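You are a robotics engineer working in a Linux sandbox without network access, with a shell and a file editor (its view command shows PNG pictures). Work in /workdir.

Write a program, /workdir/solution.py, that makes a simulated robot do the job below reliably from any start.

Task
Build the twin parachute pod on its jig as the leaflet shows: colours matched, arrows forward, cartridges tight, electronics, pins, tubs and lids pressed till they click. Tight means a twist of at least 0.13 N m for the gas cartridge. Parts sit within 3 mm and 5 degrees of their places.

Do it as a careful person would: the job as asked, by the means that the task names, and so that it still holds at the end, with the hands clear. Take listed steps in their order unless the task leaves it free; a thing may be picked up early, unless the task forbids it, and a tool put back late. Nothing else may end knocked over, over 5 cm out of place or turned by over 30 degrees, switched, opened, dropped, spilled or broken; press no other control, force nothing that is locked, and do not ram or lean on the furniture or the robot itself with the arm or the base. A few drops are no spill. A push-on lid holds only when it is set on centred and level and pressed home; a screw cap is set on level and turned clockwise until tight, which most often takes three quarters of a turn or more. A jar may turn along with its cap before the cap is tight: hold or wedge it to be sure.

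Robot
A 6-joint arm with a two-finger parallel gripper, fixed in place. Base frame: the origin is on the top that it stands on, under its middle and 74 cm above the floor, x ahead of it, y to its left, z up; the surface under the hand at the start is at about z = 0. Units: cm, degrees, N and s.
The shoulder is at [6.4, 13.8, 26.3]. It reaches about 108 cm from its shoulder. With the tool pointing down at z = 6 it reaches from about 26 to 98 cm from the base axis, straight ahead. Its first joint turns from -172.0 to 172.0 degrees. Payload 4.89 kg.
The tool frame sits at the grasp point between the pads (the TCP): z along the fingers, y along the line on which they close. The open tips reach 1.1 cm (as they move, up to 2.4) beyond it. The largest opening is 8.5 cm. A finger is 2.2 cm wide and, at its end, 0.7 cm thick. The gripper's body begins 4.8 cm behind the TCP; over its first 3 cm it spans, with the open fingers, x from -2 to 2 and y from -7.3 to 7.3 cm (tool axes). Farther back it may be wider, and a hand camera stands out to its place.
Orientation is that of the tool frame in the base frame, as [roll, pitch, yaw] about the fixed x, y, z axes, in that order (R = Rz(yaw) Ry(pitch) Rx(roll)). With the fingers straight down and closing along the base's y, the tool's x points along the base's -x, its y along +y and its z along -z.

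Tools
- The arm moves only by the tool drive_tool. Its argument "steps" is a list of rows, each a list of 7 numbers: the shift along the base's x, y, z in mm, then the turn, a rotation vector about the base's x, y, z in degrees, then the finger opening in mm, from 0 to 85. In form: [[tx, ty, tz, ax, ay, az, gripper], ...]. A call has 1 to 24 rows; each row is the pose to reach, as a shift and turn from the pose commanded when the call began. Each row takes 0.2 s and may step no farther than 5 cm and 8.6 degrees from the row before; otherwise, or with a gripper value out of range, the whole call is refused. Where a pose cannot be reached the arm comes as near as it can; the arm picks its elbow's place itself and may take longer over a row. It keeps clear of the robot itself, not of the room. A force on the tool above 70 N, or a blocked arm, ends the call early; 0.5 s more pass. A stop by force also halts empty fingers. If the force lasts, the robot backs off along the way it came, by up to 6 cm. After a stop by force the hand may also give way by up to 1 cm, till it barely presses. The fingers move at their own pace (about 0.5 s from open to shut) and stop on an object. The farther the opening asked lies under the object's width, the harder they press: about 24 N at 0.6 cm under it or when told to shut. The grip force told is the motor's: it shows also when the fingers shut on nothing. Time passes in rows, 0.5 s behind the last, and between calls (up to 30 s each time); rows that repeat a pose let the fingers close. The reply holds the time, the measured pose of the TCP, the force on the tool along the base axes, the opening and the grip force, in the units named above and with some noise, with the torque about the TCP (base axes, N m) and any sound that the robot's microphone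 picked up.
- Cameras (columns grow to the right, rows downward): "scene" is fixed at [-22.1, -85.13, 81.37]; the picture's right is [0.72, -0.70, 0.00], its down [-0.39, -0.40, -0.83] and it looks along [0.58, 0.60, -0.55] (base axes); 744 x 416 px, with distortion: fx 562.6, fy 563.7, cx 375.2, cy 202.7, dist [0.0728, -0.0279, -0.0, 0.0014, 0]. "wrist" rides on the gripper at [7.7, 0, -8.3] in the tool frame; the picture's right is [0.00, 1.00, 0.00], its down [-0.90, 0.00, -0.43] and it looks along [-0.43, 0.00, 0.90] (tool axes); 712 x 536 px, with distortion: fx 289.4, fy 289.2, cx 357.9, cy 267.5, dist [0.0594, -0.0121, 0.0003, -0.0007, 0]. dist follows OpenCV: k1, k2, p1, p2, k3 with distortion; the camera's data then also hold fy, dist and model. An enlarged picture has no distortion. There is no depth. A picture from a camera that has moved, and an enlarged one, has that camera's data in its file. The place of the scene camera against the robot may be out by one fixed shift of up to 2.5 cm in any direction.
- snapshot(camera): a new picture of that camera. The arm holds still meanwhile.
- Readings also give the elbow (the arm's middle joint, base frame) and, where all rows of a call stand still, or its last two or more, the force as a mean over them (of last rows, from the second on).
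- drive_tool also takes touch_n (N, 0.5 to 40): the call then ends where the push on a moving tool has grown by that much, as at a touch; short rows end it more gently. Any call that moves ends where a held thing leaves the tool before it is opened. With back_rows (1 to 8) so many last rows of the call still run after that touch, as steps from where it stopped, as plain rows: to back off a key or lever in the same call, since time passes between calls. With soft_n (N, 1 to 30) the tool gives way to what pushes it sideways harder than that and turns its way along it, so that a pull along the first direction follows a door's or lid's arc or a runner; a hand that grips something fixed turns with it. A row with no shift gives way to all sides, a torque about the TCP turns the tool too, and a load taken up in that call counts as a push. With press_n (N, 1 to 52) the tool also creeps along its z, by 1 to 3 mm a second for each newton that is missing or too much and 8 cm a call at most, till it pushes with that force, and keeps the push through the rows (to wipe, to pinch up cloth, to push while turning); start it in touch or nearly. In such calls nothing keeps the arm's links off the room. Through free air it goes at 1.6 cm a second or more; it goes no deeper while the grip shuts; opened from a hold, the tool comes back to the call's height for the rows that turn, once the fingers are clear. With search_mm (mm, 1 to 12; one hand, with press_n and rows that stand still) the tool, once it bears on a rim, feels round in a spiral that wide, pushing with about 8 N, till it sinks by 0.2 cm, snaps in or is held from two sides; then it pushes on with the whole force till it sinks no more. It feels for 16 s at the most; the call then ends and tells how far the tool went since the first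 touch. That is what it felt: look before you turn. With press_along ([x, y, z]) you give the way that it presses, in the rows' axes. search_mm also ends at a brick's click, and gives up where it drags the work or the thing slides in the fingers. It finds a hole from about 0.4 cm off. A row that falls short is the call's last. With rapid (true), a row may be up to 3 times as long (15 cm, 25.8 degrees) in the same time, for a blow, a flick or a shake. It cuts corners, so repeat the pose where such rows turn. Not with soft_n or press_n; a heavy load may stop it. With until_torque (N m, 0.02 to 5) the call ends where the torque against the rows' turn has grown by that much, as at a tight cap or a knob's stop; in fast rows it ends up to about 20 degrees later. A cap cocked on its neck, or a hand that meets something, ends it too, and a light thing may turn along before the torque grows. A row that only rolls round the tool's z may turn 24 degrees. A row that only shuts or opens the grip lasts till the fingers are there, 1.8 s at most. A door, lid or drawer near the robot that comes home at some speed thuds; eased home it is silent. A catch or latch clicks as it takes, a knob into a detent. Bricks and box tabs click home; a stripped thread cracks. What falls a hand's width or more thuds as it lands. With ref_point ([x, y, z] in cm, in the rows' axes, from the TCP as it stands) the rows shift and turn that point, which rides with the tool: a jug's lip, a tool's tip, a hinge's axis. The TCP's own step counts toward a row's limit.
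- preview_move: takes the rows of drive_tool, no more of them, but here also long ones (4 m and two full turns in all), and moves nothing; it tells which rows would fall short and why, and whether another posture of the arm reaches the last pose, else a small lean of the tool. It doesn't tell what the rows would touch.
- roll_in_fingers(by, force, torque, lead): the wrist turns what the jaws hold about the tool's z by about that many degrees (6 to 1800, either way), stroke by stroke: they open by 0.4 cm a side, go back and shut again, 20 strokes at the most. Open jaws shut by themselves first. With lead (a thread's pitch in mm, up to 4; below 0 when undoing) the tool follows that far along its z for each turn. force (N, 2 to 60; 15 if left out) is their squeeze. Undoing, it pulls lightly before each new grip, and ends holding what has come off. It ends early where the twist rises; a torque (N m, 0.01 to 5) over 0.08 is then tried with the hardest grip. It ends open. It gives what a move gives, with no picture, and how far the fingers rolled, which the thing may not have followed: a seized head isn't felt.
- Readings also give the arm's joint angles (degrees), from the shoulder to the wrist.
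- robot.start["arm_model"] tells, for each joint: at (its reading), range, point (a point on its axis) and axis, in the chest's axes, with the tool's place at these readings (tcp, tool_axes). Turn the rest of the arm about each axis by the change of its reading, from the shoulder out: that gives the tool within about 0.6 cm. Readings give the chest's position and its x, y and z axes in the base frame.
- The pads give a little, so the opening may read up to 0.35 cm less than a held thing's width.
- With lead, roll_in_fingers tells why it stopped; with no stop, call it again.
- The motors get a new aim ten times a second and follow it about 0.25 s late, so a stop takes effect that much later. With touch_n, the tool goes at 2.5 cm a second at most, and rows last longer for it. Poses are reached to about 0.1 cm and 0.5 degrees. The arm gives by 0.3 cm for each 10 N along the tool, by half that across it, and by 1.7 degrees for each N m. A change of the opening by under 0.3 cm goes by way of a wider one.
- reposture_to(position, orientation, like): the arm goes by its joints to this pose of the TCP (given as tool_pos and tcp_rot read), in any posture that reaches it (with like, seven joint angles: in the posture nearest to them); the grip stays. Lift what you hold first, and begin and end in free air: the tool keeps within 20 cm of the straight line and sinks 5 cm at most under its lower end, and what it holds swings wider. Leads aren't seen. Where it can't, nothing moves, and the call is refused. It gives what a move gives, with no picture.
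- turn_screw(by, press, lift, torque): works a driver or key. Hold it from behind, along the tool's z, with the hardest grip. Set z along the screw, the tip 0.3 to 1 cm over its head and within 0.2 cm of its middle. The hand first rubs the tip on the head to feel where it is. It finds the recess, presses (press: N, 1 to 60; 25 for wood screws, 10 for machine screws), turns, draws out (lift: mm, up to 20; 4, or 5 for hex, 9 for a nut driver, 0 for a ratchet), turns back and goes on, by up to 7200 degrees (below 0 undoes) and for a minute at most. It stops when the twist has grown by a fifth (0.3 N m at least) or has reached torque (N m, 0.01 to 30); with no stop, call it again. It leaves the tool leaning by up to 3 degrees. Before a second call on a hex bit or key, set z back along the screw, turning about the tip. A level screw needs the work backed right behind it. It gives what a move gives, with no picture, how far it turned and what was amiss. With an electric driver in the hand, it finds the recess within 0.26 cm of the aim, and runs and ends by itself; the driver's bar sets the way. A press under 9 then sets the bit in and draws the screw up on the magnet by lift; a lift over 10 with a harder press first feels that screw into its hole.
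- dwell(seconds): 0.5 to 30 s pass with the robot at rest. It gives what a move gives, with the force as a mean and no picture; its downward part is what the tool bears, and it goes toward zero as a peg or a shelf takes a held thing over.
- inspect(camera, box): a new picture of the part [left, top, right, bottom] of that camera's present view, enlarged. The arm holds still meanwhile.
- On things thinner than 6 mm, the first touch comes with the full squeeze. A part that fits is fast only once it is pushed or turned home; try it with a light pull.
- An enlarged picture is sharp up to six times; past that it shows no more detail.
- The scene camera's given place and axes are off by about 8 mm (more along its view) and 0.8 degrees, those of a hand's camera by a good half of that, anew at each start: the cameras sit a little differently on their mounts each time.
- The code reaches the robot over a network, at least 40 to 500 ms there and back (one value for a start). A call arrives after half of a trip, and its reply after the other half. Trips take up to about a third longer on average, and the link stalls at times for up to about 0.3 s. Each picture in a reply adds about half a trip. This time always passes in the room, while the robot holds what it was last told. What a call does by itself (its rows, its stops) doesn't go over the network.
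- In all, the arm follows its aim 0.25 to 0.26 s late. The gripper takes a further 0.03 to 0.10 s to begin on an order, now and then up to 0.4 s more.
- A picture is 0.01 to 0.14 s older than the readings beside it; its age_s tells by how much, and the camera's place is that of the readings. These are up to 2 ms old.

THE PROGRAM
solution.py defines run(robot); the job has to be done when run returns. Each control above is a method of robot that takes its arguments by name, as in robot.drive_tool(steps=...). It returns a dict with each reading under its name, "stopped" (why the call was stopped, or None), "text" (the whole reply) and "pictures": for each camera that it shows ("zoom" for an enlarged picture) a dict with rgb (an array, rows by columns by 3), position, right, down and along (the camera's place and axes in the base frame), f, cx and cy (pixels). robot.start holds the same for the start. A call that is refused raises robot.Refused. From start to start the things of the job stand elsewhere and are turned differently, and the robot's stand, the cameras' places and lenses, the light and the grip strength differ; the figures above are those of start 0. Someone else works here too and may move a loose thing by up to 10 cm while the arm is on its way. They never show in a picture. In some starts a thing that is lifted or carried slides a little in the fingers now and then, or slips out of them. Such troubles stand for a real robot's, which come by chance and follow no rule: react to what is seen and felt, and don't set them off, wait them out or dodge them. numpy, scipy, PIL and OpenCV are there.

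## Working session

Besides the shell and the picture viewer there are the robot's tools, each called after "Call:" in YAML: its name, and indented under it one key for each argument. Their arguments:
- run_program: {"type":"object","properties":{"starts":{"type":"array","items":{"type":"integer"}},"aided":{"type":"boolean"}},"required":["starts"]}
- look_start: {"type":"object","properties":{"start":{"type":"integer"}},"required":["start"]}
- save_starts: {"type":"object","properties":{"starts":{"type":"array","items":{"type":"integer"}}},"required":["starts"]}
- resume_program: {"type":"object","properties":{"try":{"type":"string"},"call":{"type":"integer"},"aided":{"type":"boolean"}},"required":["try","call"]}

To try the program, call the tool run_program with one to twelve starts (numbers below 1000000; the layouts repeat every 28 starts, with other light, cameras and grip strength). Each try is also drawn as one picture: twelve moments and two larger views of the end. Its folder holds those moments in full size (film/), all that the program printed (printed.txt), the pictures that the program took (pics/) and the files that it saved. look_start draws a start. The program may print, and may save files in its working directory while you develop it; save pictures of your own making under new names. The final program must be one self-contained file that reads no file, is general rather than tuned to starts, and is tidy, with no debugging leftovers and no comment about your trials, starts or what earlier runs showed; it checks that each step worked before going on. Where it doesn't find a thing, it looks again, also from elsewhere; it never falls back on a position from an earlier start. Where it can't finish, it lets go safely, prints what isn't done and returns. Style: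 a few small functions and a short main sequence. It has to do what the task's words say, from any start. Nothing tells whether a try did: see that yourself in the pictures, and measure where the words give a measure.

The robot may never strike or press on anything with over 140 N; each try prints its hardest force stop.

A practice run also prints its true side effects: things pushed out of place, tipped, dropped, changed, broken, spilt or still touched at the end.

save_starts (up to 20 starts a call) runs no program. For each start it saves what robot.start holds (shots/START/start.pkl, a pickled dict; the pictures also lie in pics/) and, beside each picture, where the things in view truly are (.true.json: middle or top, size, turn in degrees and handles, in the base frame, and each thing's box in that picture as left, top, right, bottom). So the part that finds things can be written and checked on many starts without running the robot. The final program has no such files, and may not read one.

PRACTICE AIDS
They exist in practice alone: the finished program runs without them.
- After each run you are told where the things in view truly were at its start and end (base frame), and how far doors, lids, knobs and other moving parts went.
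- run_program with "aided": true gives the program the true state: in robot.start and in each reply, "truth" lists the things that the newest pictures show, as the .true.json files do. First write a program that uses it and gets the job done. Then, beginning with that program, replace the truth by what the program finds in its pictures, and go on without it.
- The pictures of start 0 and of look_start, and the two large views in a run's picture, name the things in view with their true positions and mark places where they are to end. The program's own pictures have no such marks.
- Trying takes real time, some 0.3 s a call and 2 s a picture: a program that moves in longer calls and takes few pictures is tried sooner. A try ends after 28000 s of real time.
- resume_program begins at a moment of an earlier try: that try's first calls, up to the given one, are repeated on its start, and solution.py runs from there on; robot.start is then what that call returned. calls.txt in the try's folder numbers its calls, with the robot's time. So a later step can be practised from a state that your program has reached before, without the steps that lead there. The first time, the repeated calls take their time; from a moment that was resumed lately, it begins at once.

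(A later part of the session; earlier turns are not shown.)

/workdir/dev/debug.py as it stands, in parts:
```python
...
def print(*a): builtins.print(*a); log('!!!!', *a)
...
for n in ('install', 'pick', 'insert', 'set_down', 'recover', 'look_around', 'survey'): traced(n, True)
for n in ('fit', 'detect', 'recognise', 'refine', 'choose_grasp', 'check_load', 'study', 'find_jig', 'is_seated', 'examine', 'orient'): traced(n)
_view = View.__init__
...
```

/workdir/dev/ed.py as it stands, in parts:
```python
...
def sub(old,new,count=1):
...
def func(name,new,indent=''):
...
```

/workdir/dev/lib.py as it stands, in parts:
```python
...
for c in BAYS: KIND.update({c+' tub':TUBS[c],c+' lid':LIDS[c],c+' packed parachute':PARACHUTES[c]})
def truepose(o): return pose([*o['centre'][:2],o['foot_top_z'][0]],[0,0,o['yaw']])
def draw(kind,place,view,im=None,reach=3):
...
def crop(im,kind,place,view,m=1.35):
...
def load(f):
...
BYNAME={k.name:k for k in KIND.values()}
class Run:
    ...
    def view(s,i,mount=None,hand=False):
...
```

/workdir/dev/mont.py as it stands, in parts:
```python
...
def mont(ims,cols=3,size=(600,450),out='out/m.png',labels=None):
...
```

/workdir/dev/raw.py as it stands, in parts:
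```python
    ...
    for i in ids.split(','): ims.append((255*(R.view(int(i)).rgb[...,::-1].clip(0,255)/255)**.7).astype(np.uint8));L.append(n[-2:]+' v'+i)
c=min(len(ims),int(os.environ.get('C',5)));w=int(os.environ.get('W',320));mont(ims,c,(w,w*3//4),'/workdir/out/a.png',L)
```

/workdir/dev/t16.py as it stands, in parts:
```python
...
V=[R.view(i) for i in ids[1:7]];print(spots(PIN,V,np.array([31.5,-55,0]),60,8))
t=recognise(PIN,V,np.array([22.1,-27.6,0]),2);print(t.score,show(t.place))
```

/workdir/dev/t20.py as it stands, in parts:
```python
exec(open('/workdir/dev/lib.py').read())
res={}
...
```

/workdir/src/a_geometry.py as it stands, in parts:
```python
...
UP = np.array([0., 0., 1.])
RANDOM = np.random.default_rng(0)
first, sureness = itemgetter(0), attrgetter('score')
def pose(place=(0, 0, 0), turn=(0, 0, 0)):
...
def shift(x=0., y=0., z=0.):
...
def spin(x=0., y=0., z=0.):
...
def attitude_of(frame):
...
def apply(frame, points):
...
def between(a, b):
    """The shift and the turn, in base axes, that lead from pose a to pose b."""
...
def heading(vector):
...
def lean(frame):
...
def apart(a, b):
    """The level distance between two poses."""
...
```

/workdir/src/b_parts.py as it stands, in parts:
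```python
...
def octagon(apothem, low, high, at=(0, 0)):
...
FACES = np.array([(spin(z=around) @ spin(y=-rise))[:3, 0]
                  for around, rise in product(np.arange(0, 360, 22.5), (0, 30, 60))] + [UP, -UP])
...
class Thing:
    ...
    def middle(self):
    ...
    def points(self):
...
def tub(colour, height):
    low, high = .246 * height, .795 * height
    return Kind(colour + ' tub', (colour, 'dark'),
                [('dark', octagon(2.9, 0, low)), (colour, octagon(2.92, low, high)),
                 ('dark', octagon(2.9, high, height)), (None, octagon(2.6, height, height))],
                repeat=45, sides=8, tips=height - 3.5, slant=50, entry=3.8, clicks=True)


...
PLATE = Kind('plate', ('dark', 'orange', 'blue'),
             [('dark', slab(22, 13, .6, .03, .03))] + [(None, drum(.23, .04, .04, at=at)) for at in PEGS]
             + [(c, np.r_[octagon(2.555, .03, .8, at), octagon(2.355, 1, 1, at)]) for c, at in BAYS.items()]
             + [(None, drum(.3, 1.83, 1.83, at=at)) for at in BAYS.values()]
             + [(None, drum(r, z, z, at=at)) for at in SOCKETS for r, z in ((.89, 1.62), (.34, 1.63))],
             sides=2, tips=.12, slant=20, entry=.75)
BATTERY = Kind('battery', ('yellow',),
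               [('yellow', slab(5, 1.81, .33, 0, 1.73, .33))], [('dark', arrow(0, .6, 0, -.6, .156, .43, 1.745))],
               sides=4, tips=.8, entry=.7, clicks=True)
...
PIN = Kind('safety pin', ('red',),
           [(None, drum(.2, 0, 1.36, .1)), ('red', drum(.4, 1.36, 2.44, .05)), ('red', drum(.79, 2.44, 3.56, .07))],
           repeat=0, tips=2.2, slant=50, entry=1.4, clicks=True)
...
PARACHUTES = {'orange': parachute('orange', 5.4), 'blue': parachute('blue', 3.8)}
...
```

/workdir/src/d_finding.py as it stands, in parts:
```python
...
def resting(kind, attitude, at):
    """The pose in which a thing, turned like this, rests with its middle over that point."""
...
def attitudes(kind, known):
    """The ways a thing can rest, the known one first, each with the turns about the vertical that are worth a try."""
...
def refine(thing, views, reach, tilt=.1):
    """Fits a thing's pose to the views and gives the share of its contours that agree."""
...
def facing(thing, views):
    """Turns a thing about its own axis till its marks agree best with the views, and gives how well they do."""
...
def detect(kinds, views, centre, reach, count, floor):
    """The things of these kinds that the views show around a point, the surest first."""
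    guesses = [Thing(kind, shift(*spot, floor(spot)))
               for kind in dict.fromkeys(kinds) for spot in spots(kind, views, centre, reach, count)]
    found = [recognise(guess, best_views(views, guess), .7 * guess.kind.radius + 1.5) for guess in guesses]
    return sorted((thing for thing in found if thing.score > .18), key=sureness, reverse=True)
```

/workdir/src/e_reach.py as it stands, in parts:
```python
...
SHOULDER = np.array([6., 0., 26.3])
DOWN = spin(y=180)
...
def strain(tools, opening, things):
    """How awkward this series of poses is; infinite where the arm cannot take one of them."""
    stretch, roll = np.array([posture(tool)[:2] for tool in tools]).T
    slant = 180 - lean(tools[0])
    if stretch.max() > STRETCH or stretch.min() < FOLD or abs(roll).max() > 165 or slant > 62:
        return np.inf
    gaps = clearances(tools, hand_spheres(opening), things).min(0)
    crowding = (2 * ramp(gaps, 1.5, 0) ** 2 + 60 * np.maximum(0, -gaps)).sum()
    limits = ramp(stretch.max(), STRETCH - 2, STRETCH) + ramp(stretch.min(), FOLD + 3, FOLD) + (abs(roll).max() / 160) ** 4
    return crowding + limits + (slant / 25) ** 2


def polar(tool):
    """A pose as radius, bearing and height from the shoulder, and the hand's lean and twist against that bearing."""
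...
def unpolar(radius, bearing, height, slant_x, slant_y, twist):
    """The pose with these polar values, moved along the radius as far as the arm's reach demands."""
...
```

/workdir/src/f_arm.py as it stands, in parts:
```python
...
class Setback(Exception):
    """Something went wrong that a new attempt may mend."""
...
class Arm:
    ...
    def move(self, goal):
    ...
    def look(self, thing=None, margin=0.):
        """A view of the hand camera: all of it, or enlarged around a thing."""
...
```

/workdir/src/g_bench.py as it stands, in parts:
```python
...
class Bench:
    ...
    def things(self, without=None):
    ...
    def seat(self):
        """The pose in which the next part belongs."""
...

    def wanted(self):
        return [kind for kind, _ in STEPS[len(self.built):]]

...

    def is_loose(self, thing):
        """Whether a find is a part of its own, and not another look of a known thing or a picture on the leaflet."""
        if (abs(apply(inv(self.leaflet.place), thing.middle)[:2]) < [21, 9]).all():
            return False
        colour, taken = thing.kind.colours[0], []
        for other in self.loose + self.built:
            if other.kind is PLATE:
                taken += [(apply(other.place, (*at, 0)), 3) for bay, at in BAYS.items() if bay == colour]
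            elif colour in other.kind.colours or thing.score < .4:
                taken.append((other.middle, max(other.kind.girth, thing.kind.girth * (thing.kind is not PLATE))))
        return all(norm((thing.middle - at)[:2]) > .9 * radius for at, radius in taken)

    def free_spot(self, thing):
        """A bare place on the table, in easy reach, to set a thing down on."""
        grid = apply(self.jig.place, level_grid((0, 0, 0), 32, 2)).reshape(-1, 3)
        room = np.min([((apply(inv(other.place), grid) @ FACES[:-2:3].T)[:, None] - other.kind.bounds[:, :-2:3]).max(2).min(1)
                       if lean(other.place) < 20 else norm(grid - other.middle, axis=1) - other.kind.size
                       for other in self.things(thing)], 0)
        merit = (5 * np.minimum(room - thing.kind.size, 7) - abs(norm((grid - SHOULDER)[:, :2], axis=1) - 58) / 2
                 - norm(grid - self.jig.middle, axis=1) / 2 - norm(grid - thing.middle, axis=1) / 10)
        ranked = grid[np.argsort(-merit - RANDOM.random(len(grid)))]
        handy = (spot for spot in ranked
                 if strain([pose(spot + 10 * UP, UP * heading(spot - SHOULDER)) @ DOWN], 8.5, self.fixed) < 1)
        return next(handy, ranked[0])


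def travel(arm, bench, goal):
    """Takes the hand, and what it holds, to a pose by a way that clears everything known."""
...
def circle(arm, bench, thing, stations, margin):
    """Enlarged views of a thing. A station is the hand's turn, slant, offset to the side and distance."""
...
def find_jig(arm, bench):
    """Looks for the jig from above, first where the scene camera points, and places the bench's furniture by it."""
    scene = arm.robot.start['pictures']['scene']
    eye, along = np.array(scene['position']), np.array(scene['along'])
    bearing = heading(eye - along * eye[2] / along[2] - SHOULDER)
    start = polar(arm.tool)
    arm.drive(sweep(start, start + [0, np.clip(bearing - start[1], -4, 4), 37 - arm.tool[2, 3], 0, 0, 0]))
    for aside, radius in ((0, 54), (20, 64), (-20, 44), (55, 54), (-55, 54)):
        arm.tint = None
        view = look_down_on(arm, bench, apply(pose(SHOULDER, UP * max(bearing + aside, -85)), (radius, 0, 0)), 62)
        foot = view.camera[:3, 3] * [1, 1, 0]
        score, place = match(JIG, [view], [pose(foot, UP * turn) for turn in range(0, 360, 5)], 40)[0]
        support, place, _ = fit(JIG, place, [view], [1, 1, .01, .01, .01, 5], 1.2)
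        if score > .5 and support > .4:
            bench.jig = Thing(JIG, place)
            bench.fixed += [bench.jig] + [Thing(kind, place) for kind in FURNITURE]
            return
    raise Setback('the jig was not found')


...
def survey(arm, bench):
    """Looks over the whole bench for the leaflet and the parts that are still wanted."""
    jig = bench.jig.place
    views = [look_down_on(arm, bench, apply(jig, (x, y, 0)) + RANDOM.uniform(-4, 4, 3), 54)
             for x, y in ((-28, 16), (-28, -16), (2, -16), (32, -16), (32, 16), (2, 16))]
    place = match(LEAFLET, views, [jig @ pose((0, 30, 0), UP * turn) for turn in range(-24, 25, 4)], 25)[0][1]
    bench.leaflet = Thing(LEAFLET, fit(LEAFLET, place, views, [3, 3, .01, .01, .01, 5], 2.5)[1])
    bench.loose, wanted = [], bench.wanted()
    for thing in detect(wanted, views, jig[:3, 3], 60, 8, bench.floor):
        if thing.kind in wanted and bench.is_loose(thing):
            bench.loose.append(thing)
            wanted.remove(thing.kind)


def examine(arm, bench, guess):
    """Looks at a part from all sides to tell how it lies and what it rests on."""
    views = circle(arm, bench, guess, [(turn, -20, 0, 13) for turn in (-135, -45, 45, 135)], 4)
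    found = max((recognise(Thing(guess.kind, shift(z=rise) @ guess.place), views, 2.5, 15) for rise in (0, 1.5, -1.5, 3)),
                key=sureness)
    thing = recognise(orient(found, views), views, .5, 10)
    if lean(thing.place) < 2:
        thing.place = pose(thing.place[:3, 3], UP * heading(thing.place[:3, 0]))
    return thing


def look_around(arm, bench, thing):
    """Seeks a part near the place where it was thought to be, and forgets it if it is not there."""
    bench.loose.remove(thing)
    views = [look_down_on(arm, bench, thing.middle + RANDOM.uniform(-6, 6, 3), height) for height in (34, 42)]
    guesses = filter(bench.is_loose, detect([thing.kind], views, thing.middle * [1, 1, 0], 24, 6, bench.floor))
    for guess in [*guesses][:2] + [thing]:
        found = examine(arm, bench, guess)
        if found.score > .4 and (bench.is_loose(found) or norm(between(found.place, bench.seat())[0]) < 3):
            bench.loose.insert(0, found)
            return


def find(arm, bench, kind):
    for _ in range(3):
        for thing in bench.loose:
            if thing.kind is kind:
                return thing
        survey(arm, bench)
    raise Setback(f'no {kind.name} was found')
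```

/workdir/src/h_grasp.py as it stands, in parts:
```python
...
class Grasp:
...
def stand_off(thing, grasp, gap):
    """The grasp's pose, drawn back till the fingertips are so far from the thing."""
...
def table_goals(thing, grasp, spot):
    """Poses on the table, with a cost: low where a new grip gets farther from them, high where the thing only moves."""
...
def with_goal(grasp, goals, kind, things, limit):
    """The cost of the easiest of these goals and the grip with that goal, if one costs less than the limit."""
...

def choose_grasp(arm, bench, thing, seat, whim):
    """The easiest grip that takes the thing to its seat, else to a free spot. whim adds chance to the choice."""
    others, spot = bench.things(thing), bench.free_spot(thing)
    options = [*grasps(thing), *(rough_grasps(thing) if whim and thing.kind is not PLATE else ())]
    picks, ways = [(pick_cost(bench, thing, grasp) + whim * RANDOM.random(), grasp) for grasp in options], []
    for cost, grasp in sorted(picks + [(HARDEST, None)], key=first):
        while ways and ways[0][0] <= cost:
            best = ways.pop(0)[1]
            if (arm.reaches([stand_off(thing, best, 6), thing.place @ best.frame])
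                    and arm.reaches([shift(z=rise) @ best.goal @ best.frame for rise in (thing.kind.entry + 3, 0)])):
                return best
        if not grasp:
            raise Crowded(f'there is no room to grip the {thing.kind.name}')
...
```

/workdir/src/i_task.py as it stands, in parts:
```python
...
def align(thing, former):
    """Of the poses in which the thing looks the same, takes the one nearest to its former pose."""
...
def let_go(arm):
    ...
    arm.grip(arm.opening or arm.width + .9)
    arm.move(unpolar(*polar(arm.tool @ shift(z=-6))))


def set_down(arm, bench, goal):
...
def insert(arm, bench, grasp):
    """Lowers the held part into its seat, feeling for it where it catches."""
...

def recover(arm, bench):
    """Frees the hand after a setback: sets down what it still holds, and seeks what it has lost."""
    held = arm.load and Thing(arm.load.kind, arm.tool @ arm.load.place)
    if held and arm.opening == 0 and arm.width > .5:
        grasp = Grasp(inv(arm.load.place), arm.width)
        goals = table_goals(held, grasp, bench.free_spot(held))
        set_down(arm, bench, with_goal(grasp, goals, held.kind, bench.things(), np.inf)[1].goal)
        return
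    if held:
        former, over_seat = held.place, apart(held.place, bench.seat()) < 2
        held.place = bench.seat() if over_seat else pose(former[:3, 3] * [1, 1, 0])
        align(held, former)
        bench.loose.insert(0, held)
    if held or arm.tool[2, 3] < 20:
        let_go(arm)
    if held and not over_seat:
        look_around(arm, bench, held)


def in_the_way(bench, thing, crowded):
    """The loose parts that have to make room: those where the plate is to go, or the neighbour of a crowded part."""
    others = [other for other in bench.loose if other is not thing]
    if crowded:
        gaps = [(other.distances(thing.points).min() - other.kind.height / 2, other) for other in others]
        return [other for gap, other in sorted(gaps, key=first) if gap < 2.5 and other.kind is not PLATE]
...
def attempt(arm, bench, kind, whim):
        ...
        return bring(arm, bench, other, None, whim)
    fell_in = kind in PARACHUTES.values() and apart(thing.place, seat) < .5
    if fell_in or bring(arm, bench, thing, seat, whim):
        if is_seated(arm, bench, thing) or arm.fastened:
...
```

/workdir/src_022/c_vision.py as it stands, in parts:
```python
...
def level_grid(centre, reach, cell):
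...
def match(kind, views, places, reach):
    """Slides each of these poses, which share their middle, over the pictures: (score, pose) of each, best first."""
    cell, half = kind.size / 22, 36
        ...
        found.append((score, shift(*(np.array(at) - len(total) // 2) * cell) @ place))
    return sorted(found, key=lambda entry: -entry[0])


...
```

```bash
cd /workdir && a=$(grep "install safety" runs/025_start25/log.txt | awk '{print $1}'); ./sh_ 025_start25 $a $((a+150)) "choose|examine|INJ|MOVED plate|!!!|pick|load|reach" 175 28
```

```text
 221 369 cg <pin .64 [43.25 20.58 .06] y.2 t[0. -0.] ERR [-.05 -.02 .04] yaw -133.0 tilt 0>  w1.6 tilt 0 final True> v51
 227 378 pick <pin .64 [43.29 20.61 -.06] y.2 t[-0. -0.] ERR [-.01 .01 -.08] yaw -133.0 tilt 0> <grasp w1.6 tilt 0 final True>
 232 384 load v54 slid [0. -0. -.04] [.54 -0. 0.] <pin .98 [43.23 20.65 1.88] y.4 t[-.6 -.2] ERR [.03 .07 -.04] yaw -133.0 tilt 1> w 1.57
 232 384 INJECT pin
 234 388 !!!! Trying again: the pin left the fingers.
 255 421 examine -> <pin .76 [47.98 -5.94 .84] y46.6 t[64.9 63.6] ERR [.02 -.01 .01] yaw 49.0 tilt 91> v60
 257 421 cg <pin .76 [47.98 -5.94 .84] y46.6 t[64.9 63.6] ERR [.02 -.01 .01] yaw 49.0 tilt 91>  w1.6 tilt -50 final True> v60
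 263 435 pick <pin .76 [47.96 -5.85 .75] y48.7 t[65. 64.4] ERR [.02 .08 -.1] yaw 49.0 tilt 91> <grasp w1.6 tilt -50 final True>
 268 441 load v63 slid [.02 .08 -.04] [.35 -0. -.42] <pin .94 [48.06 -5.81 2.81] y49.8 t[64.5 65.2] ERR [.02 .04 -.15] yaw 48.0 tilt 92> w 1.56
 271 448 load v64 slid [.05 -0. -.04] [-.07 0. .08] <pin .93 [53.23 -14.59 6.28] y-.2 t[0. -0.] ERR [.13 .01 -.04] yaw 10.0 tilt 0> w 1.56
 275 462 > drive {'press_n': 16, 'search_mm': 4} [51.43, -14.19, 6.92] F [-.9, .0, 7.4] w 1.56 : row 6 (row 6: the arm would meet the robot's body; short by 0. ; went: [-.01, 
 275 462 !!!! Trying again: a pose was out of reach.
 277 463 MOVED plate [[61.1, -16.6, 3.1]] -> [61.3, -16.6, 4.1] 5
 277 463 load v65 slid [0. .03 .02] [-.18 -0. .21] <pin .85 [53.43 -14.59 4.63] y-.1 t[.2 -.1] ERR [.12 -0. .01] yaw 10.0 tilt 1> w 1.56
 280 470 MOVED plate [[61.3, -16.6, 4.1]] -> [58.5, -29.4, 2.5] 13
 280 470 load v66 slid [-.53 -.03 .54] [.63 -15.45 .06] <pin .82 [50.49 -33.58 3.5] y-32.5 t[52.3 30.5] ERR [.07 .08 -.03] yaw -15.0 tilt 60> w 1.56
 288 482 cg <pin .00 [50.4 -33.49 .17] y-12.1 t[65.8 38.] ERR [.06 .01 -3.8] yaw -15.0 tilt 60>  w1.6 tilt -40 final True> v66
 293 488 pick <pin .00 [50.26 -33.56 -.03] y-17.4 t[63.3 36.5] ERR [.02 .06 -.11] yaw 5.0 tilt 76> <grasp w1.6 tilt -40 final True>
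 298 494 load v69 slid [.02 .05 .01] [-.34 0. .28] <pin .89 [50.28 -33.54 1.95] y-17.8 t[63.5 36.1] ERR [.02 -.02 -.13] yaw 6.0 tilt 76> w 1.55
 300 500 load v70 slid [.01 -0. -.02] [.16 0. -.13] <pin .87 [53.14 -14.57 6.35] y-30.0 t[-.4 .2] ERR [.05 -.06 -.07] yaw -17.0 tilt 3> w 1.55
 308 512 !!!! Trying again: the pin left the fingers.
 312 515 cg <pin .00 [53.28 -14.63 2.5] y-30.1 t[-0. 0.] ERR [.18 -.13 -3.92] yaw -17.0 tilt 3>  w1.6 tilt 0 final True> v70
 333 552 examine -> <pin .80 [60.38 -20.21 2.28] y94.7 t[-47.8 -62.] ERR [-.01 -.05 .04] yaw 22.0 tilt 78> v77
 335 552 cg <pin .80 [60.38 -20.21 2.28] y94.7 t[-47.8 -62.] ERR [-.01 -.05 .04] yaw 22.0 tilt 78>  w1.6 tilt 30 final True> v77
 340 565 pick <pin .80 [60.42 -20.15 2.3] y94.4 t[-47.3 -62.8] ERR [.03 -.01 .05] yaw 22.0 tilt 78> <grasp w1.6 tilt 30 final True>
 345 571 MOVED plate [[58.5, -29.4, 2.5]] -> [58.4, -29.8, 2.5] 13
 345 571 load v80 slid [-.06 .01 -.06] [-.15 -0. -.08] <pin .98 [60.42 -20.29 4.44] y95.5 t[-47.3 -62.6] ERR [.03 .06 -.01] yaw 10.0 tilt 79> w 1.58
 347 577 load v81 slid [0. .01 -0.] [-.09 0. -.05] <pin .98 [53.21 -14.52 6.23] y104.8 t[-.2 -0.] ERR [.01 .09 .11] yaw -50.0 tilt 2> w 1.58
```

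```bash
cd /workdir && ./sh_ 025_start27 232 400 "examine|INJ|MOVED tri|!!!|pick|load|reach|heard|touch ro" 165 30; grep -m1 -A12 "insert" runs/025_start27/log.txt | grep "drive" | sed 's/  */ /g' | cut -c1-100 | head -2
```

```text
 233 370 load v55 slid [.01 0. -.02] [-.06 0. -0.] <pin .97 [43.27 -48.93 1.96] y-.1 t[-.2 .1] ERR [-.03 -.02 -.06] yaw 69.0 tilt 0> w 1.62
 233 370 INJECT pin
 235 374 !!!! Trying again: the pin left the fingers.
 256 408 examine -> <pin .80 [25.39 -46.66 3.17] y150.7 t[-15.6 89.6] ERR [.05 -.05 .04] yaw -77.0 tilt 91> v61
 263 420 pick <pin .80 [25.41 -46.59 3.22] y163.7 t[-15. 90.4] ERR [.06 -0. .07] yaw -77.0 tilt 91> <grasp w1.6 tilt -40 final True>
 265 423 > drive {'touch_n': 4} [30.0, -45.59, 5.18] F [-.3, -.5, .9] w 2.75 row 5: touch ro
 265 423 !!!! Trying again: the fingers did not get hold of the pin.
 287 460 examine -> <pin .29 [28.07 -46.5 2.64] y91.5 t[-16. 88.2] ERR [-.68 .12 -.45] yaw -79.0 tilt 91> v69
 300 491 examine -> <pin .79 [28.78 -46.67 3.16] y-83.0 t[-17.4 89.5] ERR [.03 -.03 .02] yaw -79.0 tilt 91> v73
 307 507 pick <pin .79 [28.77 -46.64 3.24] y-95.5 t[-17.8 93.2] ERR [.02 -.01 -.01] yaw -79.0 tilt 91> <grasp w1.6 tilt 130 final False>
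 309 510 > drive {'touch_n': 4} [30.46, -46.92, 6.01] F [-.5, .0, 1.3] w 2.8 row 6: touch ro
 309 510 !!!! Trying again: the fingers did not get hold of the pin.
 331 548 examine -> <pin .79 [28.79 -46.65 3.14] y174.0 t[-17. 89.5] ERR [.04 -.02 .01] yaw -79.0 tilt 91> v81
 342 566 pick <pin .79 [28.83 -46.61 3.23] y173.7 t[-16.8 89.5] ERR [.08 .02 .1] yaw -79.0 tilt 91> <grasp w1.6 tilt 0 final False>
 344 568 > drive {'touch_n': 4} [30.99, -46.25, 5.69] F [-.3, -.4, 1.0] w 2.27 row 5: touch ro
 345 570 !!!! Trying again: the fingers did not get hold of the pin.
 366 608 examine -> <pin .81 [29.14 -47.84 3.15] y-109.4 t[-26.3 86.9] ERR [.05 -.03 .03] yaw -75.0 tilt 91> v89
 373 619 pick <pin .81 [29.14 -47.81 3.19] y-140.2 t[-25.1 89.] ERR [.05 -.02 .01] yaw -75.0 tilt 91> <grasp w3.2 tilt 0 final False>
 375 622 > drive {'touch_n': 4} [31.63, -48.01, 5.61] F [-.2, -.5, 1.4] w 3.92 row 5: touch ro
 376 623 > drive {} [31.88, -47.55, 5.75] F [6.9, 14.4, 6.4] w 1.34 heard: pop
 378 625 MOVED trigger unit [[34.3, -50.0, 3.3]] -> [34.1, -50.2, 4.0] 24
 378 625 load v92 slid [-.33 1.4 .08] [-10.75 -2.46 .41] <pin .43 [30.51 -47.42 5.02] y8.6 t[-21.2 78.9] ERR [1.72 1.24 .68] yaw -51.0 tilt 73> w 1.3
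 380 629 MOVED trigger unit [[34.1, -50.2, 4.0]] -> [34.2, -50.0, 3.7] 11
 380 629 load v93 slid [0. 0. 0.] [0. 0. 0.] <pin .35 [5.83 -46.43 4.85] y-105.6 t[-26.3 86.8] ERR [1.73 1.29 .32] yaw -55.0 tilt 82> w 1.3
 382 635 > drive {'touch_n': 2} [7.29, -46.92, 3.44] F [.5, -.2, 1.7] w 1.29 row 6: touch ro
 399 656 pick <pin .00 [4.39 -48.2 .82] y-62.7 t[-44.1 78.5] ERR [.04 -.03 .02] yaw -62.0 tilt 91> <grasp w1.6 tilt -40 final True>
 60 114 > drive {'touch_n': 3} [34.03, -49.96, 4.74] F [0.6, -0.4, -3.3] w 4.66 stopped in row 6: to
```

```bash
cd /workdir && a=$(grep "INJECT orange tub" runs/025_start26/log.txt | awk '{print $1}'); ./sh_ 025_start26 $a $((a+60)) "examine|recog|INJ|MOVED|!!!|pick|load|reach|heard|touch ro|refine" 175 9; echo; ./sh_ 025_start26 1700 1838 "pick|load|press_n': [1-4][0-9]|70|MOVED" 175 14; echo;  a=$(grep "pin did not click" runs/025_start26/log.txt | awk '{print $1}'); ./sh_ 025_start26 $((a-36)) $((a+5)) "pick|load|press_n': [1-4][0-9]|heard|MOVED" 165 12
```

```text
 926 1738 load v206 slid [.02 -.02 .01] [.33 0. .03] <orange tub .98 [40.09 -41.2 1.93] y13.5 t[-.2 -0.] ERR [-.01 .02 .03] yaw -166.0 tilt 0> w 5.79
 926 1738 INJECT orange tub
 928 1743 !!!! Trying again: the orange tub left the fingers.
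 934 1751 MOVED orange tub [[40.1, -41.2, 6.9]] -> [53.2, -17.7, 6.4] 83
 934 1751 rec [v207] -> <orange tub .00 [51.32 -10.25 2.3] y44.9 t[-0. 0.] ERR [-1.88 7.45 .9] yaw -135.0 tilt 83> mark .60
 953 1784 examine -> <orange tub .00 [51.22 -10.24 2.47] y41.3 t[0. 0.] ERR [-1.98 7.46 1.07] yaw -135.0 tilt 83> v213

1702 3389 refine [v462] -> .48 v462
1702 3389 refine [v461 v462] -> .64 v462
1702 3389 pick <orange tub .19 [55.95 -21.9 7.] y12.5 t[-80.6 -53.1] ERR [.01 -.05 .03] yaw -135.0 tilt 83> <grasp w5.8 tilt 70 final False>
1705 3395 > drive {'touch_n': 4} [51.45, -15.62, 6.95] F [-.1, -.6, -.5] w 7.02 stops so far: 1, the hardest at 70 N
1706 3397 set_down [45.04 -42.1 .99] y120.0 t[-17.3 -10.]
1708 3398 load v463 slid [.04 .01 -0.] [.29 .36 .04] <orange tub .71 [55.89 -21.86 9.02] y12.8 t[-80.4 -53.3] ERR [-.06 .08 .06] yaw -134.0 tilt 83> w 5.79
1710 3404 load v464 slid [-.01 -.01 .02] [.27 0. .01] <orange tub .74 [45.21 -42.16 5.07] y120.5 t[-17.4 -9.9] ERR [.06 .03 .07] yaw 167.0 tilt 160> w 5.79
1711 3407 > drive {'touch_n': 2.5} [44.04, -40.52, 9.06] F [.1, .3, -.2] w 5.79 stops so far: 1, the hardest at 70 N
1712 3409 > drive {'touch_n': 2} [44.02, -40.54, 8.55] F [.6, .0, .1] w 5.79 stops so far: 1, the hardest at 70 N ; row 7: touch ro
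1713 3411 > drive {'press_n': 2, 'soft_n': 1} [44.02, -40.56, 8.54] F [.2, .0, 2.9] w 5.79 stops so far: 1, the hardest at 70 N
1714 3413 > drive {'press_n': 1, 'soft_n': 1} [44.02, -40.55, 8.55] F [-.4, .2, .4] w 5.79 stops so far: 1, the hardest at 70 N
1747 3473 pick <orange tub .72 [45.01 -42.5 -.02] y32.0 t[-.1 -.2] ERR [.69 -1.8 -4.72] yaw 167.0 tilt 160> <grasp w5.8 tilt -10 final True>
1750 3478 > drive {'touch_n': 4} [44.83, -42.42, 8.56] F [-.2, -.5, -.2] w 7.1 stops so far: 1, the hardest at 70 N
1753 3481 load v474 slid [.01 .07 .04] [-.41 0. 0.] <orange tub .74 [45.04 -42.53 1.88] y32.2 t[-0. -.2] ERR [.02 -.03 -.02] yaw 167.0 tilt 180> w 5.79

 220 379 pick <pin .52 [47.01 -11.37 .05] y-6.2 t[-4.2 -1.8] ERR [.06 -.14 -2.28] yaw -133.0 tilt 180> <grasp w1.6 tilt 30 final True>
 225 385 load v55 slid [.05 .05 .04] [-.41 -0. -.24] <pin .80 [47.01 -11.25 1.94] y-6.1 t[-3.8 -2.] ERR [.04 -.13 -2.29] yaw -133.0 tilt 180> w 1.6
 227 390 load v56 slid [.13 .1 -.14] [-1.29 -0. -.75] <pin .87 [46.33 -14.55 6.46] y-60.1 t[.8 -1.4] ERR [.08 .12 -2.16] yaw 173.0 tilt 175> w 1.6
 231 397 > drive {'press_n': 15, 'soft_n': 1} [46.71, -15.46, 6.58] F [1.5, 1.0, 13.6] w 1.6 
 235 403 > drive {'press_n': 20, 'soft_n': 1} [46.71, -15.42, 6.43] F [.1, .0, 20.6] w 1.53 
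 239 410 > drive {'press_n': 30, 'soft_n': 1} [46.76, -15.41, 6.37] F [-1.1, .8, 27.8] w 1.57 
 243 416 > drive {'press_n': 40, 'soft_n': 1} [46.79, -15.4, 6.26] F [2.3, .3, 36.6] w 1.55 
```

```bash
cd /workdir && a=$(grep -m1 "out of reach" runs/025_start27/log.txt | awk '{print $1}'); ./sh_ 025_start27 $((a-8)) $((a+3)) "choose|pick|load|reach|set_down" 195 8;  a=$(grep "INJECT piston" runs/025_start27/log.txt | awk '{print $1}'); ./sh_ 025_start27 $a $((a+48)) "choose|pick|examine|> .*reach|set_down" 195 7
```

```text
 780 1435 load v200 slid [-0. -.02 -0.] [-1.09 .01 0.] <gas cartridge .67 [13.41 -56.82 5.06] y.7 t[89.9 1.3] ERR [.03 -.33 -.14] yaw 163.0 tilt 97> w 2.16
 786 1448 > drive {} [13.62, -53.12, 5.18] F [.0, .3, .4] w 3.0 : row 4 (row 4: the arm would meet the robot's body; short by 0.
 787 1449 !!!! Trying again: a pose was out of reach.
 789 1452 > drive {} [13.62, -52.78, 5.74] F [-.2, -.2, -.2] w 3.0 : row 4 (row 4: the arm would meet the robot's body; short by 1.
 909 1712 examine -> <piston .56 [32.24 -71.08 2.88] y32.2 t[178.7 16.7] ERR [.04 0. .08] yaw -18.0 tilt 180> v225
 911 1712 cg <piston .56 [32.24 -71.08 2.88] y32.2 t[178.7 16.7] ERR [.04 0. .08] yaw -18.0 tilt 180>  w4.9 tilt -130 final False> v225
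 916 1729 pick <piston .56 [32.23 -71.1 2.94] y32.2 t[-139.2 -113.6] ERR [.02 .01 .14] yaw -18.0 tilt 180> <grasp w4.9 tilt -130 final False>
 920 1736 set_down [11.49 -56.55 2.47] y-180.0 t[90. -0.]
 931 1757 > drive {} [11.41, -55.5, 4.13] F [-.7, .9, -.4] w 5.84 : row 2 (row 2: the arm would meet the robot's body; short by 1.
 934 1760 > drive {} [11.43, -55.43, 4.15] F [-.6, -.2, -.2] w 5.84 : row 2 (row 2: the arm would meet the robot's body; short by 1.
```

```bash
cd /workdir && ./sh_ 025_start26 1714 1747 "examine|recog" 165; ./sh_ 025_start26 185 220 "examine|recog|cand" 165;  ./sh_ 025_start26 928 945 "cand" 165;  W=250 ./lg 025_start26 0 2000 "force.*above|above 70|hardest" | head -1; a=$(grep -m1 "hardest" runs/025_start26/log.txt | awk '{print $1}'); ./sh_ 025_start26 $((a-14)) $((a-1)) "pick|load|>" 165
```

```text
1721 3424 rec [v465] -> <orange tub .62 [44.92 -42.5 9.98] y32.0 t[48.1 173.1] ERR [.65 -1.81 -4.72] yaw 167.0 tilt 160> mark .60
1740 3458 examine -> <orange tub .72 [44.99 -42.53 -.03] y31.3 t[0. 0.] ERR [.69 -1.83 -4.73] yaw 167.0 tilt 160> v471
1744 3469 rec [v472] -> <orange tub .72 [44.99 -42.49 -.01] y31.9 t[-.1 -.1] ERR [.68 -1.79 -4.71] yaw 167.0 tilt 160> mark .60
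 194 334 rec [v46] -> <pin .00 [46.22 -14.62 2.5] y-15.3 t[-0. 0.] ERR [-.68 -3.52 .18] yaw -133.0 tilt 180> mark .60
 200 341 cand <pin .76 [49.37 -1.9 .15] y1.0 t[0. -0.] ERR [-.03 -.1 .13] yaw -144.0 tilt 0>
 200 341 cand <pin .58 [46.9 -11.32 1.75] y.5 t[0. -0.] ERR [-0. -.22 -.57] yaw -133.0 tilt 180>
 213 366 examine -> <pin .52 [46.99 -11.33 -.08] y-6.2 t[-3.8 -1.9] ERR [.03 -.11 -2.4] yaw -133.0 tilt 180> v52
 218 377 rec [v53] -> <pin .85 [46.93 -11.37 .21] y-36.2 t[-4.4 -.1] ERR [.03 -.13 -2.12] yaw -133.0 tilt 180> mark .60
 260 439 > drive {} [46.24, -14.51, 6.31] F [-.1, -.9, .7] w 1.55 stops so far: 1, the hardest at 70 N ; row 2: the force on the tool passed its limit at 70 N (the readings are from after the stop); the c
 249 423 cg <pin .00 [46.22 -14.62 2.5] y-60.2 t[-0. 0.] ERR [.02 .08 -6.12] yaw 173.0 tilt 175>  w1.6 tilt 0 final True> v56
 251 428 MOVED pin [[46.2, -14.7, 10.4], [49.4, -1.8, 1.8]] -> [46.2, -14.5, 5.7] 180
 251 428 rec [v57] -> <pin .65 [46.19 -14.46 1.73] y-56.1 t[-0. -0.] ERR [-.01 .05 -2.19] yaw 173.0 tilt 180> mark .60
 255 432 refine [v58] -> .78 v58
 255 432 refine [v57 v58] -> .78 v58
 255 432 pick <pin .00 [46.2 -14.47 1.59] y-60.2 t[-0. -0.] ERR [-0. .03 -2.33] yaw 173.0 tilt 180> <grasp w1.6 tilt 0 final True>
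 259 438 > drive {'touch_n': 4} [46.21, -14.49, 6.11] F [-.2, .3, -.9] w 2.83 
```

```bash
cd /workdir && cat > dev/ex.py <<'E'
exec(open('/workdir/dev/lib.py').read())
ims=[];L=[]
for a in sys.argv[1:]:
    n,name,last=a.split(':');R=Run(n);k=BYNAME[name.replace('_',' ')];last=int(last)
    ids=[f[3] for f in R.fits if last in f[3]];ids=ids[0] if ids else range(last-3,last+1)
    V=[R.view(i) for i in ids];c=apply(V[0].tool,UP*13);o=min(V[-1].truth[k.name],key=lambda o:norm(c-o['centre']));print(o)
    at=np.r_[o['centre'][:2],o['foot_top_z'][0]]
    for att,turns in list(attitudes(k,np.eye(4)))[1:]:
        s,P=match(k,V,[resting(k,spin(z=t)@att,at) for t in turns],2.5)[0];t=Thing(k,P)
        for span in (max(.45,k.size/6.5),.4): su=refine(t,V,span,15)
        print('%d match %.2f sup %.2f'%(lean(att),s,su),t.middle-o['centre'],'lean %d'%lean(t.place))
        if lean(att) in (0,180):
            for v in V[:2]: ims.append(crop(draw(k,t.place,v),k,t.place,v));L.append('%d'%lean(att))
mont(ims,4,(360,360),'/workdir/out/a.png',L)
E
python3 dev/ex.py 025_start26:safety_pin:52 025_start26:orange_tub:471
```

```text
{'name': 'red safety pin', 'centre': [46.9, -11.1, 4.1], 'size': [1.6, 1.6, 3.6], 'yaw': -133.0, 'tilt': 180, 'foot_top_z': [2.3, 5.9]}
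0 match 0.17 sup 0.20 [-0.53  1.83 -0.05] lean 5
180 match 0.84 sup 0.61 [-0.01 -0.04  0.02] lean 178
90 match 0.69 sup 0.37 [ 0.35 -1.15 -1.16] lean 92
76 match 0.68 sup 0.33 [-0.35  1.06 -1.47] lean 73
{'name': 'orange tub', 'centre': [44.3, -40.7, 9.7], 'size': [5.8, 5.8, 10.0], 'yaw': 167.0, 'tilt': 160, 'foot_top_z': [3.6, 15.8]}
0 match 0.26 sup 0.20 [ 0.67 -1.78 -0.9 ] lean 1
180 match 0.29 sup 0.26 [ 0.69 -1.83 -1.92] lean 179
90 match 0.21 sup 0.10 [ 2.08  2.52 -3.15] lean 92
```

View /workdir/out/a.png

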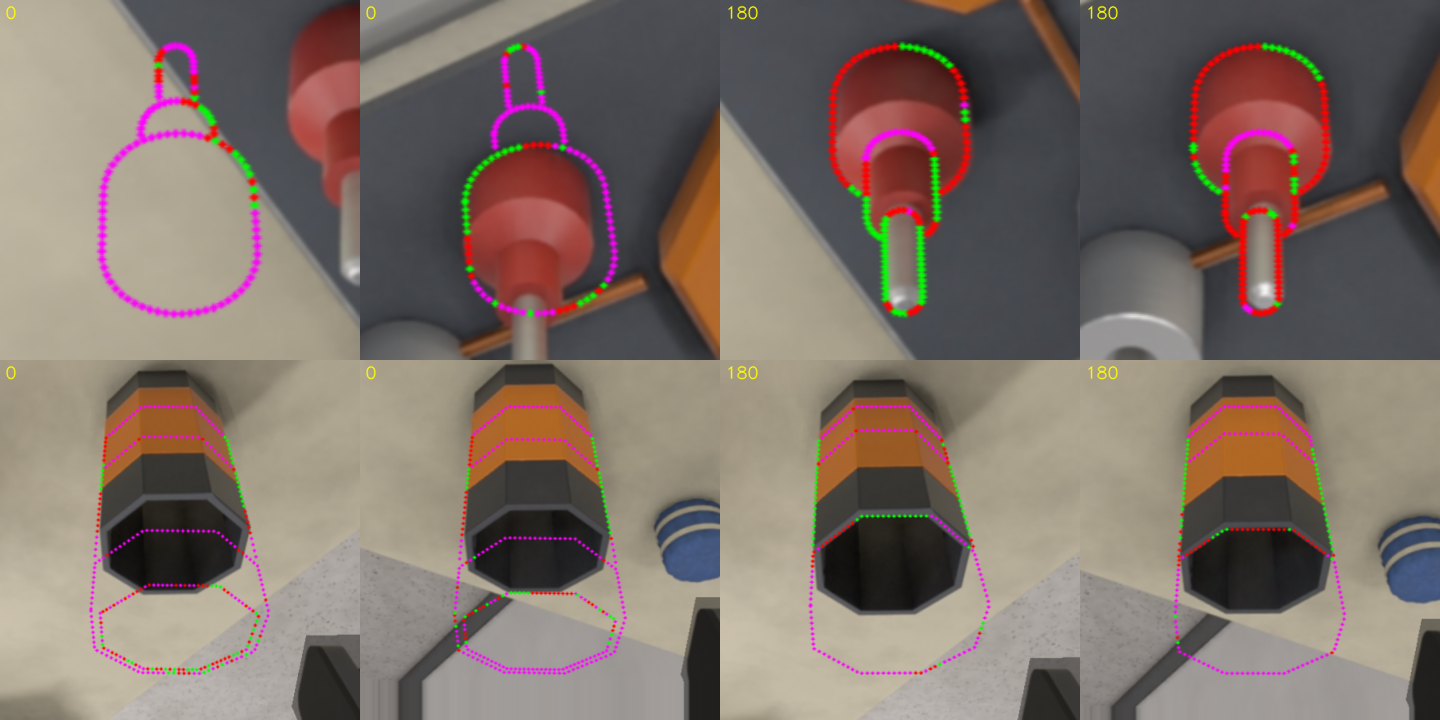

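```bash
cd /workdir && sed -i "s/o\['foot_top_z'\]\[0\]\]/float(os.environ.get('Z',o['foot_top_z'][0]))]/" dev/ex.py && Z=0 python3 dev/ex.py 025_start26:orange_tub:471
```

```text
{'name': 'orange tub', 'centre': [44.3, -40.7, 9.7], 'size': [5.8, 5.8, 10.0], 'yaw': 167.0, 'tilt': 160, 'foot_top_z': [3.6, 15.8]}
0 match 0.78 sup 0.73 [ 0.69 -1.83 -4.73] lean 0
180 match 0.79 sup 0.82 [ 0.69 -1.83 -4.75] lean 179
90 match 0.25 sup 0.10 [ 0.85  0.38 -6.3 ] lean 84
```

View /workdir/out/a.png

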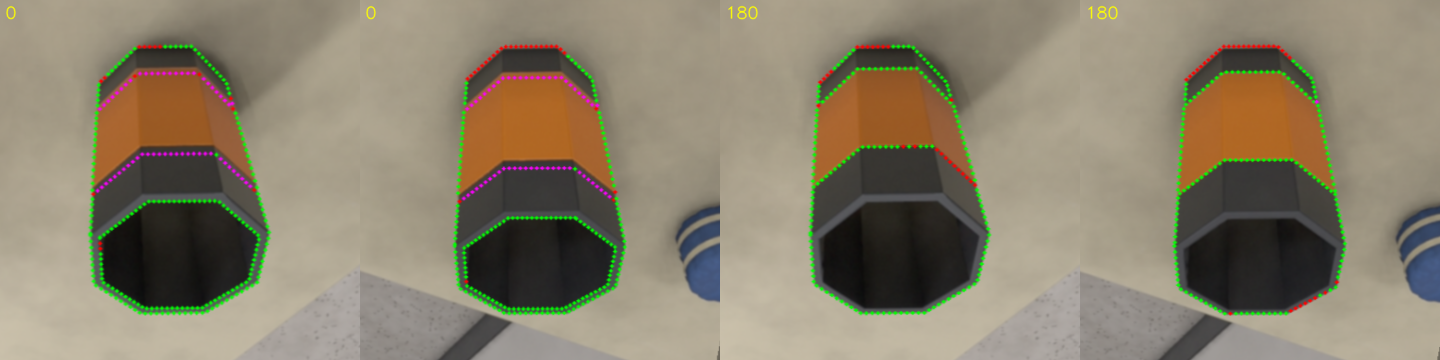

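```bash
cd /workdir && cat > /tmp/e5.py <<'E'
import sys; sys.path.insert(0,'/workdir/dev')
from ed import *
sub('''                 ('dark', octagon(2.9, high, height)), (None, octagon(2.6, height, height))],''',
    '''                 ('dark', octagon(2.9, high, height))] + [(None, octagon(2.6, z, z)) for z in (0, height)],''')
func('attitudes','''
def attitudes(kind, leaning=False):
    """The ways a thing can rest on its own, or also leaning on another, each with the turns about the vertical that differ."""
    tips = [(0, 0), (180, 0), (0, 90)] + [(90, 0)] * (kind.sides == 4) + [(0, 76)] * (kind is PIN)
    for x, y in tips[:1] if kind is PLATE else tips + [(0, 25), (0, 55), (0, 125), (0, 155)] * leaning:
        yield spin(x, y), np.arange(0, 360 if y else kind.repeat or 1, 15)


def best_match(kind, attitude, turns, at, views, reach):
    return match(kind, views, [resting(kind, spin(z=turn) @ attitude, at) for turn in turns], reach)


def confirm(kind, score, place, views, tilt):
    """The thing that a match stands for, fitted to the edges and scored by both."""
    thing = Thing(kind, place)
    for span in (max(.45, kind.size / 6.5), .4):
        thing.score = score * (.3 + .7 * refine(thing, views, span, tilt))
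    return thing
''')
func('recognise','''
def recognise(guess, views, reach):
    """The likeliest pose of a thing that rests within reach of a guess, at its height. The guess's attitude is favoured."""
    kind, best = guess.kind, Thing(guess.kind, guess.place)
    at = np.r_[guess.middle[:2], max(0, guess.points[:, 2].min())]
    known = [(attitude_of(guess.place), range(-30, 31, 10))] if lean(guess.place) > 2 else []
    for rank, (attitude, turns) in enumerate([*known, *attitudes(kind)]):
        score, place = best_match(kind, attitude, turns, at, views, reach)
        if score > .25:
            tilt = 6 if kind is PLATE else np.clip(lean(place), .1, 5)
            best = max(best, confirm(kind, score * (.8 if rank else 1), place, views, tilt), key=sureness)
        if score < .12 or best.score > .6:
            break
    return best
''')
sub('''    return sorted(found, key=lambda entry: -entry[0])
''','''    return max(found, key=first)
''')
sub('''over the pictures: (score, pose) of each, best first."""''','''over the pictures. Gives the best score and its pose."""''')
sub("for turn in range(0, 360, 5)], 40)[0]","for turn in range(0, 360, 5)], 40)")
sub("for turn in range(-24, 25, 4)], 25)[0][1]","for turn in range(-24, 25, 4)], 25)[1]")
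func('orient','''
def make_out(kind, views, spot, heights):
    """The pose of a thing that may lie anyhow over a spot. Of two ways up with one outline, the marks decide."""
    matches = [best_match(kind, attitude, turns, np.r_[spot, height], views, 3)
               for attitude, turns in attitudes(kind, leaning=True) for height in heights]
    best = max((confirm(kind, *found, views, 15) for found in sorted(matches, key=first)[-10:]), key=sureness)
    twins = [Thing(kind, best.place @ pose(kind.middle, (roll, 0, 0)) @ pose(-kind.middle), best.score)
             for roll in range(0, 360, {BATTERY: 90, PLATE: 360}.get(kind, 180))]
    thing = max(twins, key=lambda twin: refine(twin, views, .45, 10) + 2 * facing(twin, views) - lean(twin.place) / 4000)
    refine(thing, views, .3, 10)
    if lean(thing.place) < 2:
        thing.place = pose(thing.place[:3, 3], UP * heading(thing.place[:3, 0]))
    return thing
''')
sub('''    return sorted((thing for thing in found if thing.score > .18), key=sureness, reverse=True)''','''    return sorted(found, key=sureness, reverse=True)''')
sub("if thing.kind in wanted and bench.is_loose(thing):","if thing.kind in wanted and thing.score > .18 and bench.is_loose(thing, wary=thing.score < .4):")
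sub("def is_loose(self, thing):","def is_loose(self, thing, wary=False):")
sub("elif colour in other.kind.colours or thing.score < .4:","elif colour in other.kind.colours or wary and other in self.loose:")
func('examine','''
def examine(arm, bench, guess):
    """Looks at a part from all sides to tell how it lies and what it rests on."""
    views = circle(arm, bench, guess, [(turn, -20, 0, 13) for turn in (-135, -45, 45, 135)], 4)
    tops = [other.points[:, 2].max() for other in bench.built + bench.loose
            if apart(other.place, pose(guess.middle)) < other.kind.radius + guess.kind.size]
    return make_out(guess.kind, views, guess.middle[:2], np.arange(0, max(tops + [2]) + .5, guess.kind.size / 8 + .55))
''')
sub("[*guesses][:2] + [thing]:","sorted([*guesses][:2] + [replace(thing, score=.25)], key=sureness, reverse=True):")
sub("bench.is_loose(found) or norm(between(found.place, bench.seat())[0]) < 3","bench.is_loose(found) or found.score > .5 and bench.is_over_seat(found)")
sub('''    def wanted(self):''','''    def is_over_seat(self, thing):
        return apart(pose(thing.middle), self.seat()) < 2.7

    def wanted(self):''')
func('find','''
def find(arm, bench, kind):
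    """A loose part of this kind. One that had been lost, or that does not stand upright, gets a closer look."""
    if kind not in [thing.kind for thing in bench.loose]:
        survey(arm, bench)
        for thing in bench.loose[::-1]:
            if lean(thing.place) > 35 or thing.kind is kind and bench.built:
                look_around(arm, bench, thing)
    for thing in bench.loose:
        if thing.kind is kind:
            return thing
    raise Setback(f'no {kind.name} was found')
''')
func('free_spot','''
    def free_spot(self, thing):
        """A bare place on the table, in easy reach and away from its edge, to set a thing down on."""
        local = level_grid((0, 0, 0), 32, 2).reshape(-1, 3)
        grid = apply(self.jig.place, local)
        room = np.min([((apply(inv(other.place), grid) @ FACES[:-2:3].T)[:, None] - other.kind.bounds[:, :-2:3]).max(2).min(1)
                       if lean(other.place) < 20 else norm(grid - other.middle, axis=1) - other.kind.size
                       for other in self.things(thing)] + [local[:, 1] + 35], 0)
        merit = (5 * np.minimum(room - thing.kind.size, 7) - abs(norm((grid - SHOULDER)[:, :2], axis=1) - 60) / 2
                 - norm(local, axis=1) / 2 - norm(grid - thing.middle, axis=1) / 10)
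        ranked = grid[np.argsort(-merit - RANDOM.random(len(grid)))]
        handy = (spot for spot in ranked
                 if strain([pose(spot, UP * heading(spot - SHOULDER)) @ shift(0, -12, 10) @ DOWN], 8.5, self.fixed[:1]) < 1)
        return next(handy, ranked[0])
''','    ')
sub('''            if (arm.reaches([stand_off(thing, best, 6), thing.place @ best.frame])
                    and arm.reaches([shift(z=rise) @ best.goal @ best.frame for rise in (thing.kind.entry + 3, 0)])):
''','''            if is_in_reach(arm, thing, best):
''')
sub('''def choose_grasp(''','''def is_in_reach(arm, thing, grasp):
    """Asks the robot whether it can take a thing up and put it down like this, with room to feel about and to draw back."""
    home = grasp.goal @ grasp.frame
    around = [shift(x, y, -.3) @ home for x, y in product((-.4, .4), repeat=2)]
    return (arm.reaches([stand_off(thing, grasp, 6), thing.place @ grasp.frame])
            and arm.reaches([shift(z=thing.kind.entry + 3) @ home, *around, unpolar(*polar(home @ shift(z=-4)))]))


def choose_grasp(''')
sub('''    arm.move(unpolar(*polar(arm.tool @ shift(z=-6))))
''','''    with suppress(OutOfReach):
        arm.move(unpolar(*polar(arm.tool @ shift(z=-6))))
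''')
func('recover','''
def recover(arm, bench):
    """Frees the hand after a setback: sets down what it still holds, and seeks what it has lost."""
    held = arm.load and Thing(arm.load.kind, arm.tool @ arm.load.place)
    if not held:
        if arm.tool[2, 3] < 12:
            let_go(arm)
    elif arm.opening == 0 and arm.width > .5 and not arm.fastened:
        grasp = Grasp(inv(arm.load.place), arm.width)
        goals = table_goals(held, grasp, bench.free_spot(held))
        set_down(arm, bench, with_goal(grasp, goals, held.kind, bench.things(), np.inf)[1].goal)
    else:
        bench.loose.insert(0, held)
        let_go(arm)
        former, held.place = held.place, bench.seat() if bench.is_over_seat(held) else pose(held.middle * [1, 1, 0])
        align(held, former)
        if not is_home(arm, bench, held):
            look_around(arm, bench, held)


def is_home(arm, bench, thing):
    """Whether a part may have got into its seat by itself, so that it must not be pulled at."""
    return apart(thing.place, bench.seat()) < .5 and (arm.fastened or thing.kind in PARACHUTES.values())
''')
sub('''    fell_in = kind in PARACHUTES.values() and apart(thing.place, seat) < .5
    if fell_in or bring''','''    if is_home(arm, bench, thing) or bring''')
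sub("60 * np.maximum(0, -gaps)","250 * np.maximum(0, -gaps)")
sub("'examine', 'orient')","'examine')")
E
python3 /tmp/e5.py; cat > dev/t28.py <<'E'
exec(open('/workdir/dev/lib.py').read())
import json
class A:
    def reaches(s,p): return True
G={};t0=time.time()
for s in range(28):
    T=json.load(open(glob.glob(f'/workdir/shots/{s}/pics/*scene*.true.json')[0]));T=T if isinstance(T,list) else T.get('things',T)
    if s==0: print([o['name'] for o in T],T[0].keys())
    break
E
python3 dev/t28.py; ls dev/t1[3-6].py; head -20 dev/t16.py | cut -c1-200
```

```text
['carrier plate', 'white piston', 'orange packed parachute', 'white piston', 'blue packed parachute', 'green trigger unit', 'gas cartridge', 'gas cartridge', 'orange tub', 'blue tub', 'orange lid', 'blue lid', 'red safety pin', 'red safety pin', 'leaflet'] dict_keys(['name', 'centre', 'size', 'yaw', 'tilt', 'foot_top_z', 'box'])
dev/t13.py
dev/t14.py
dev/t15.py
dev/t16.py
exec(open('/workdir/dev/lib.py').read())
R=Run('020_start6');P=pose((22.1,-27.6,.5));ims=[]
ids=[i for i,v in enumerate(R.D['views']) if 'dist' in v[0]]
print(ids)
for i in ids[1:3]+ids[7:9]:
    v=R.view(i);im=(255*(v.rgb[...,::-1].clip(0,255)/255)**.7).astype(np.uint8).copy();c=v.pixels(apply(P,PIN.middle))
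    z=cv2.resize(cv2.getRectSubPix(im,(40,40),tuple(map(float,c))),(200,200));m=cv2.resize(cv2.getRectSubPix(v.maps['red'],(40,40),tuple(map(float,c))),(200,200))
    cv2.circle(im,tuple(np.int32(c)),20,(0,255,0));im[:200,:200]=z;im[:200,-200:]=255*m[...,None];ims.append(im)
mont(ims,4,(480,360),'/workdir/out/a.png')
V=[R.view(i) for i in ids[1:7]];print(spots(PIN,V,np.array([31.5,-55,0]),60,8))
t=recognise(PIN,V,np.array([22.1,-27.6,0]),2);print(t.score,show(t.place))
```

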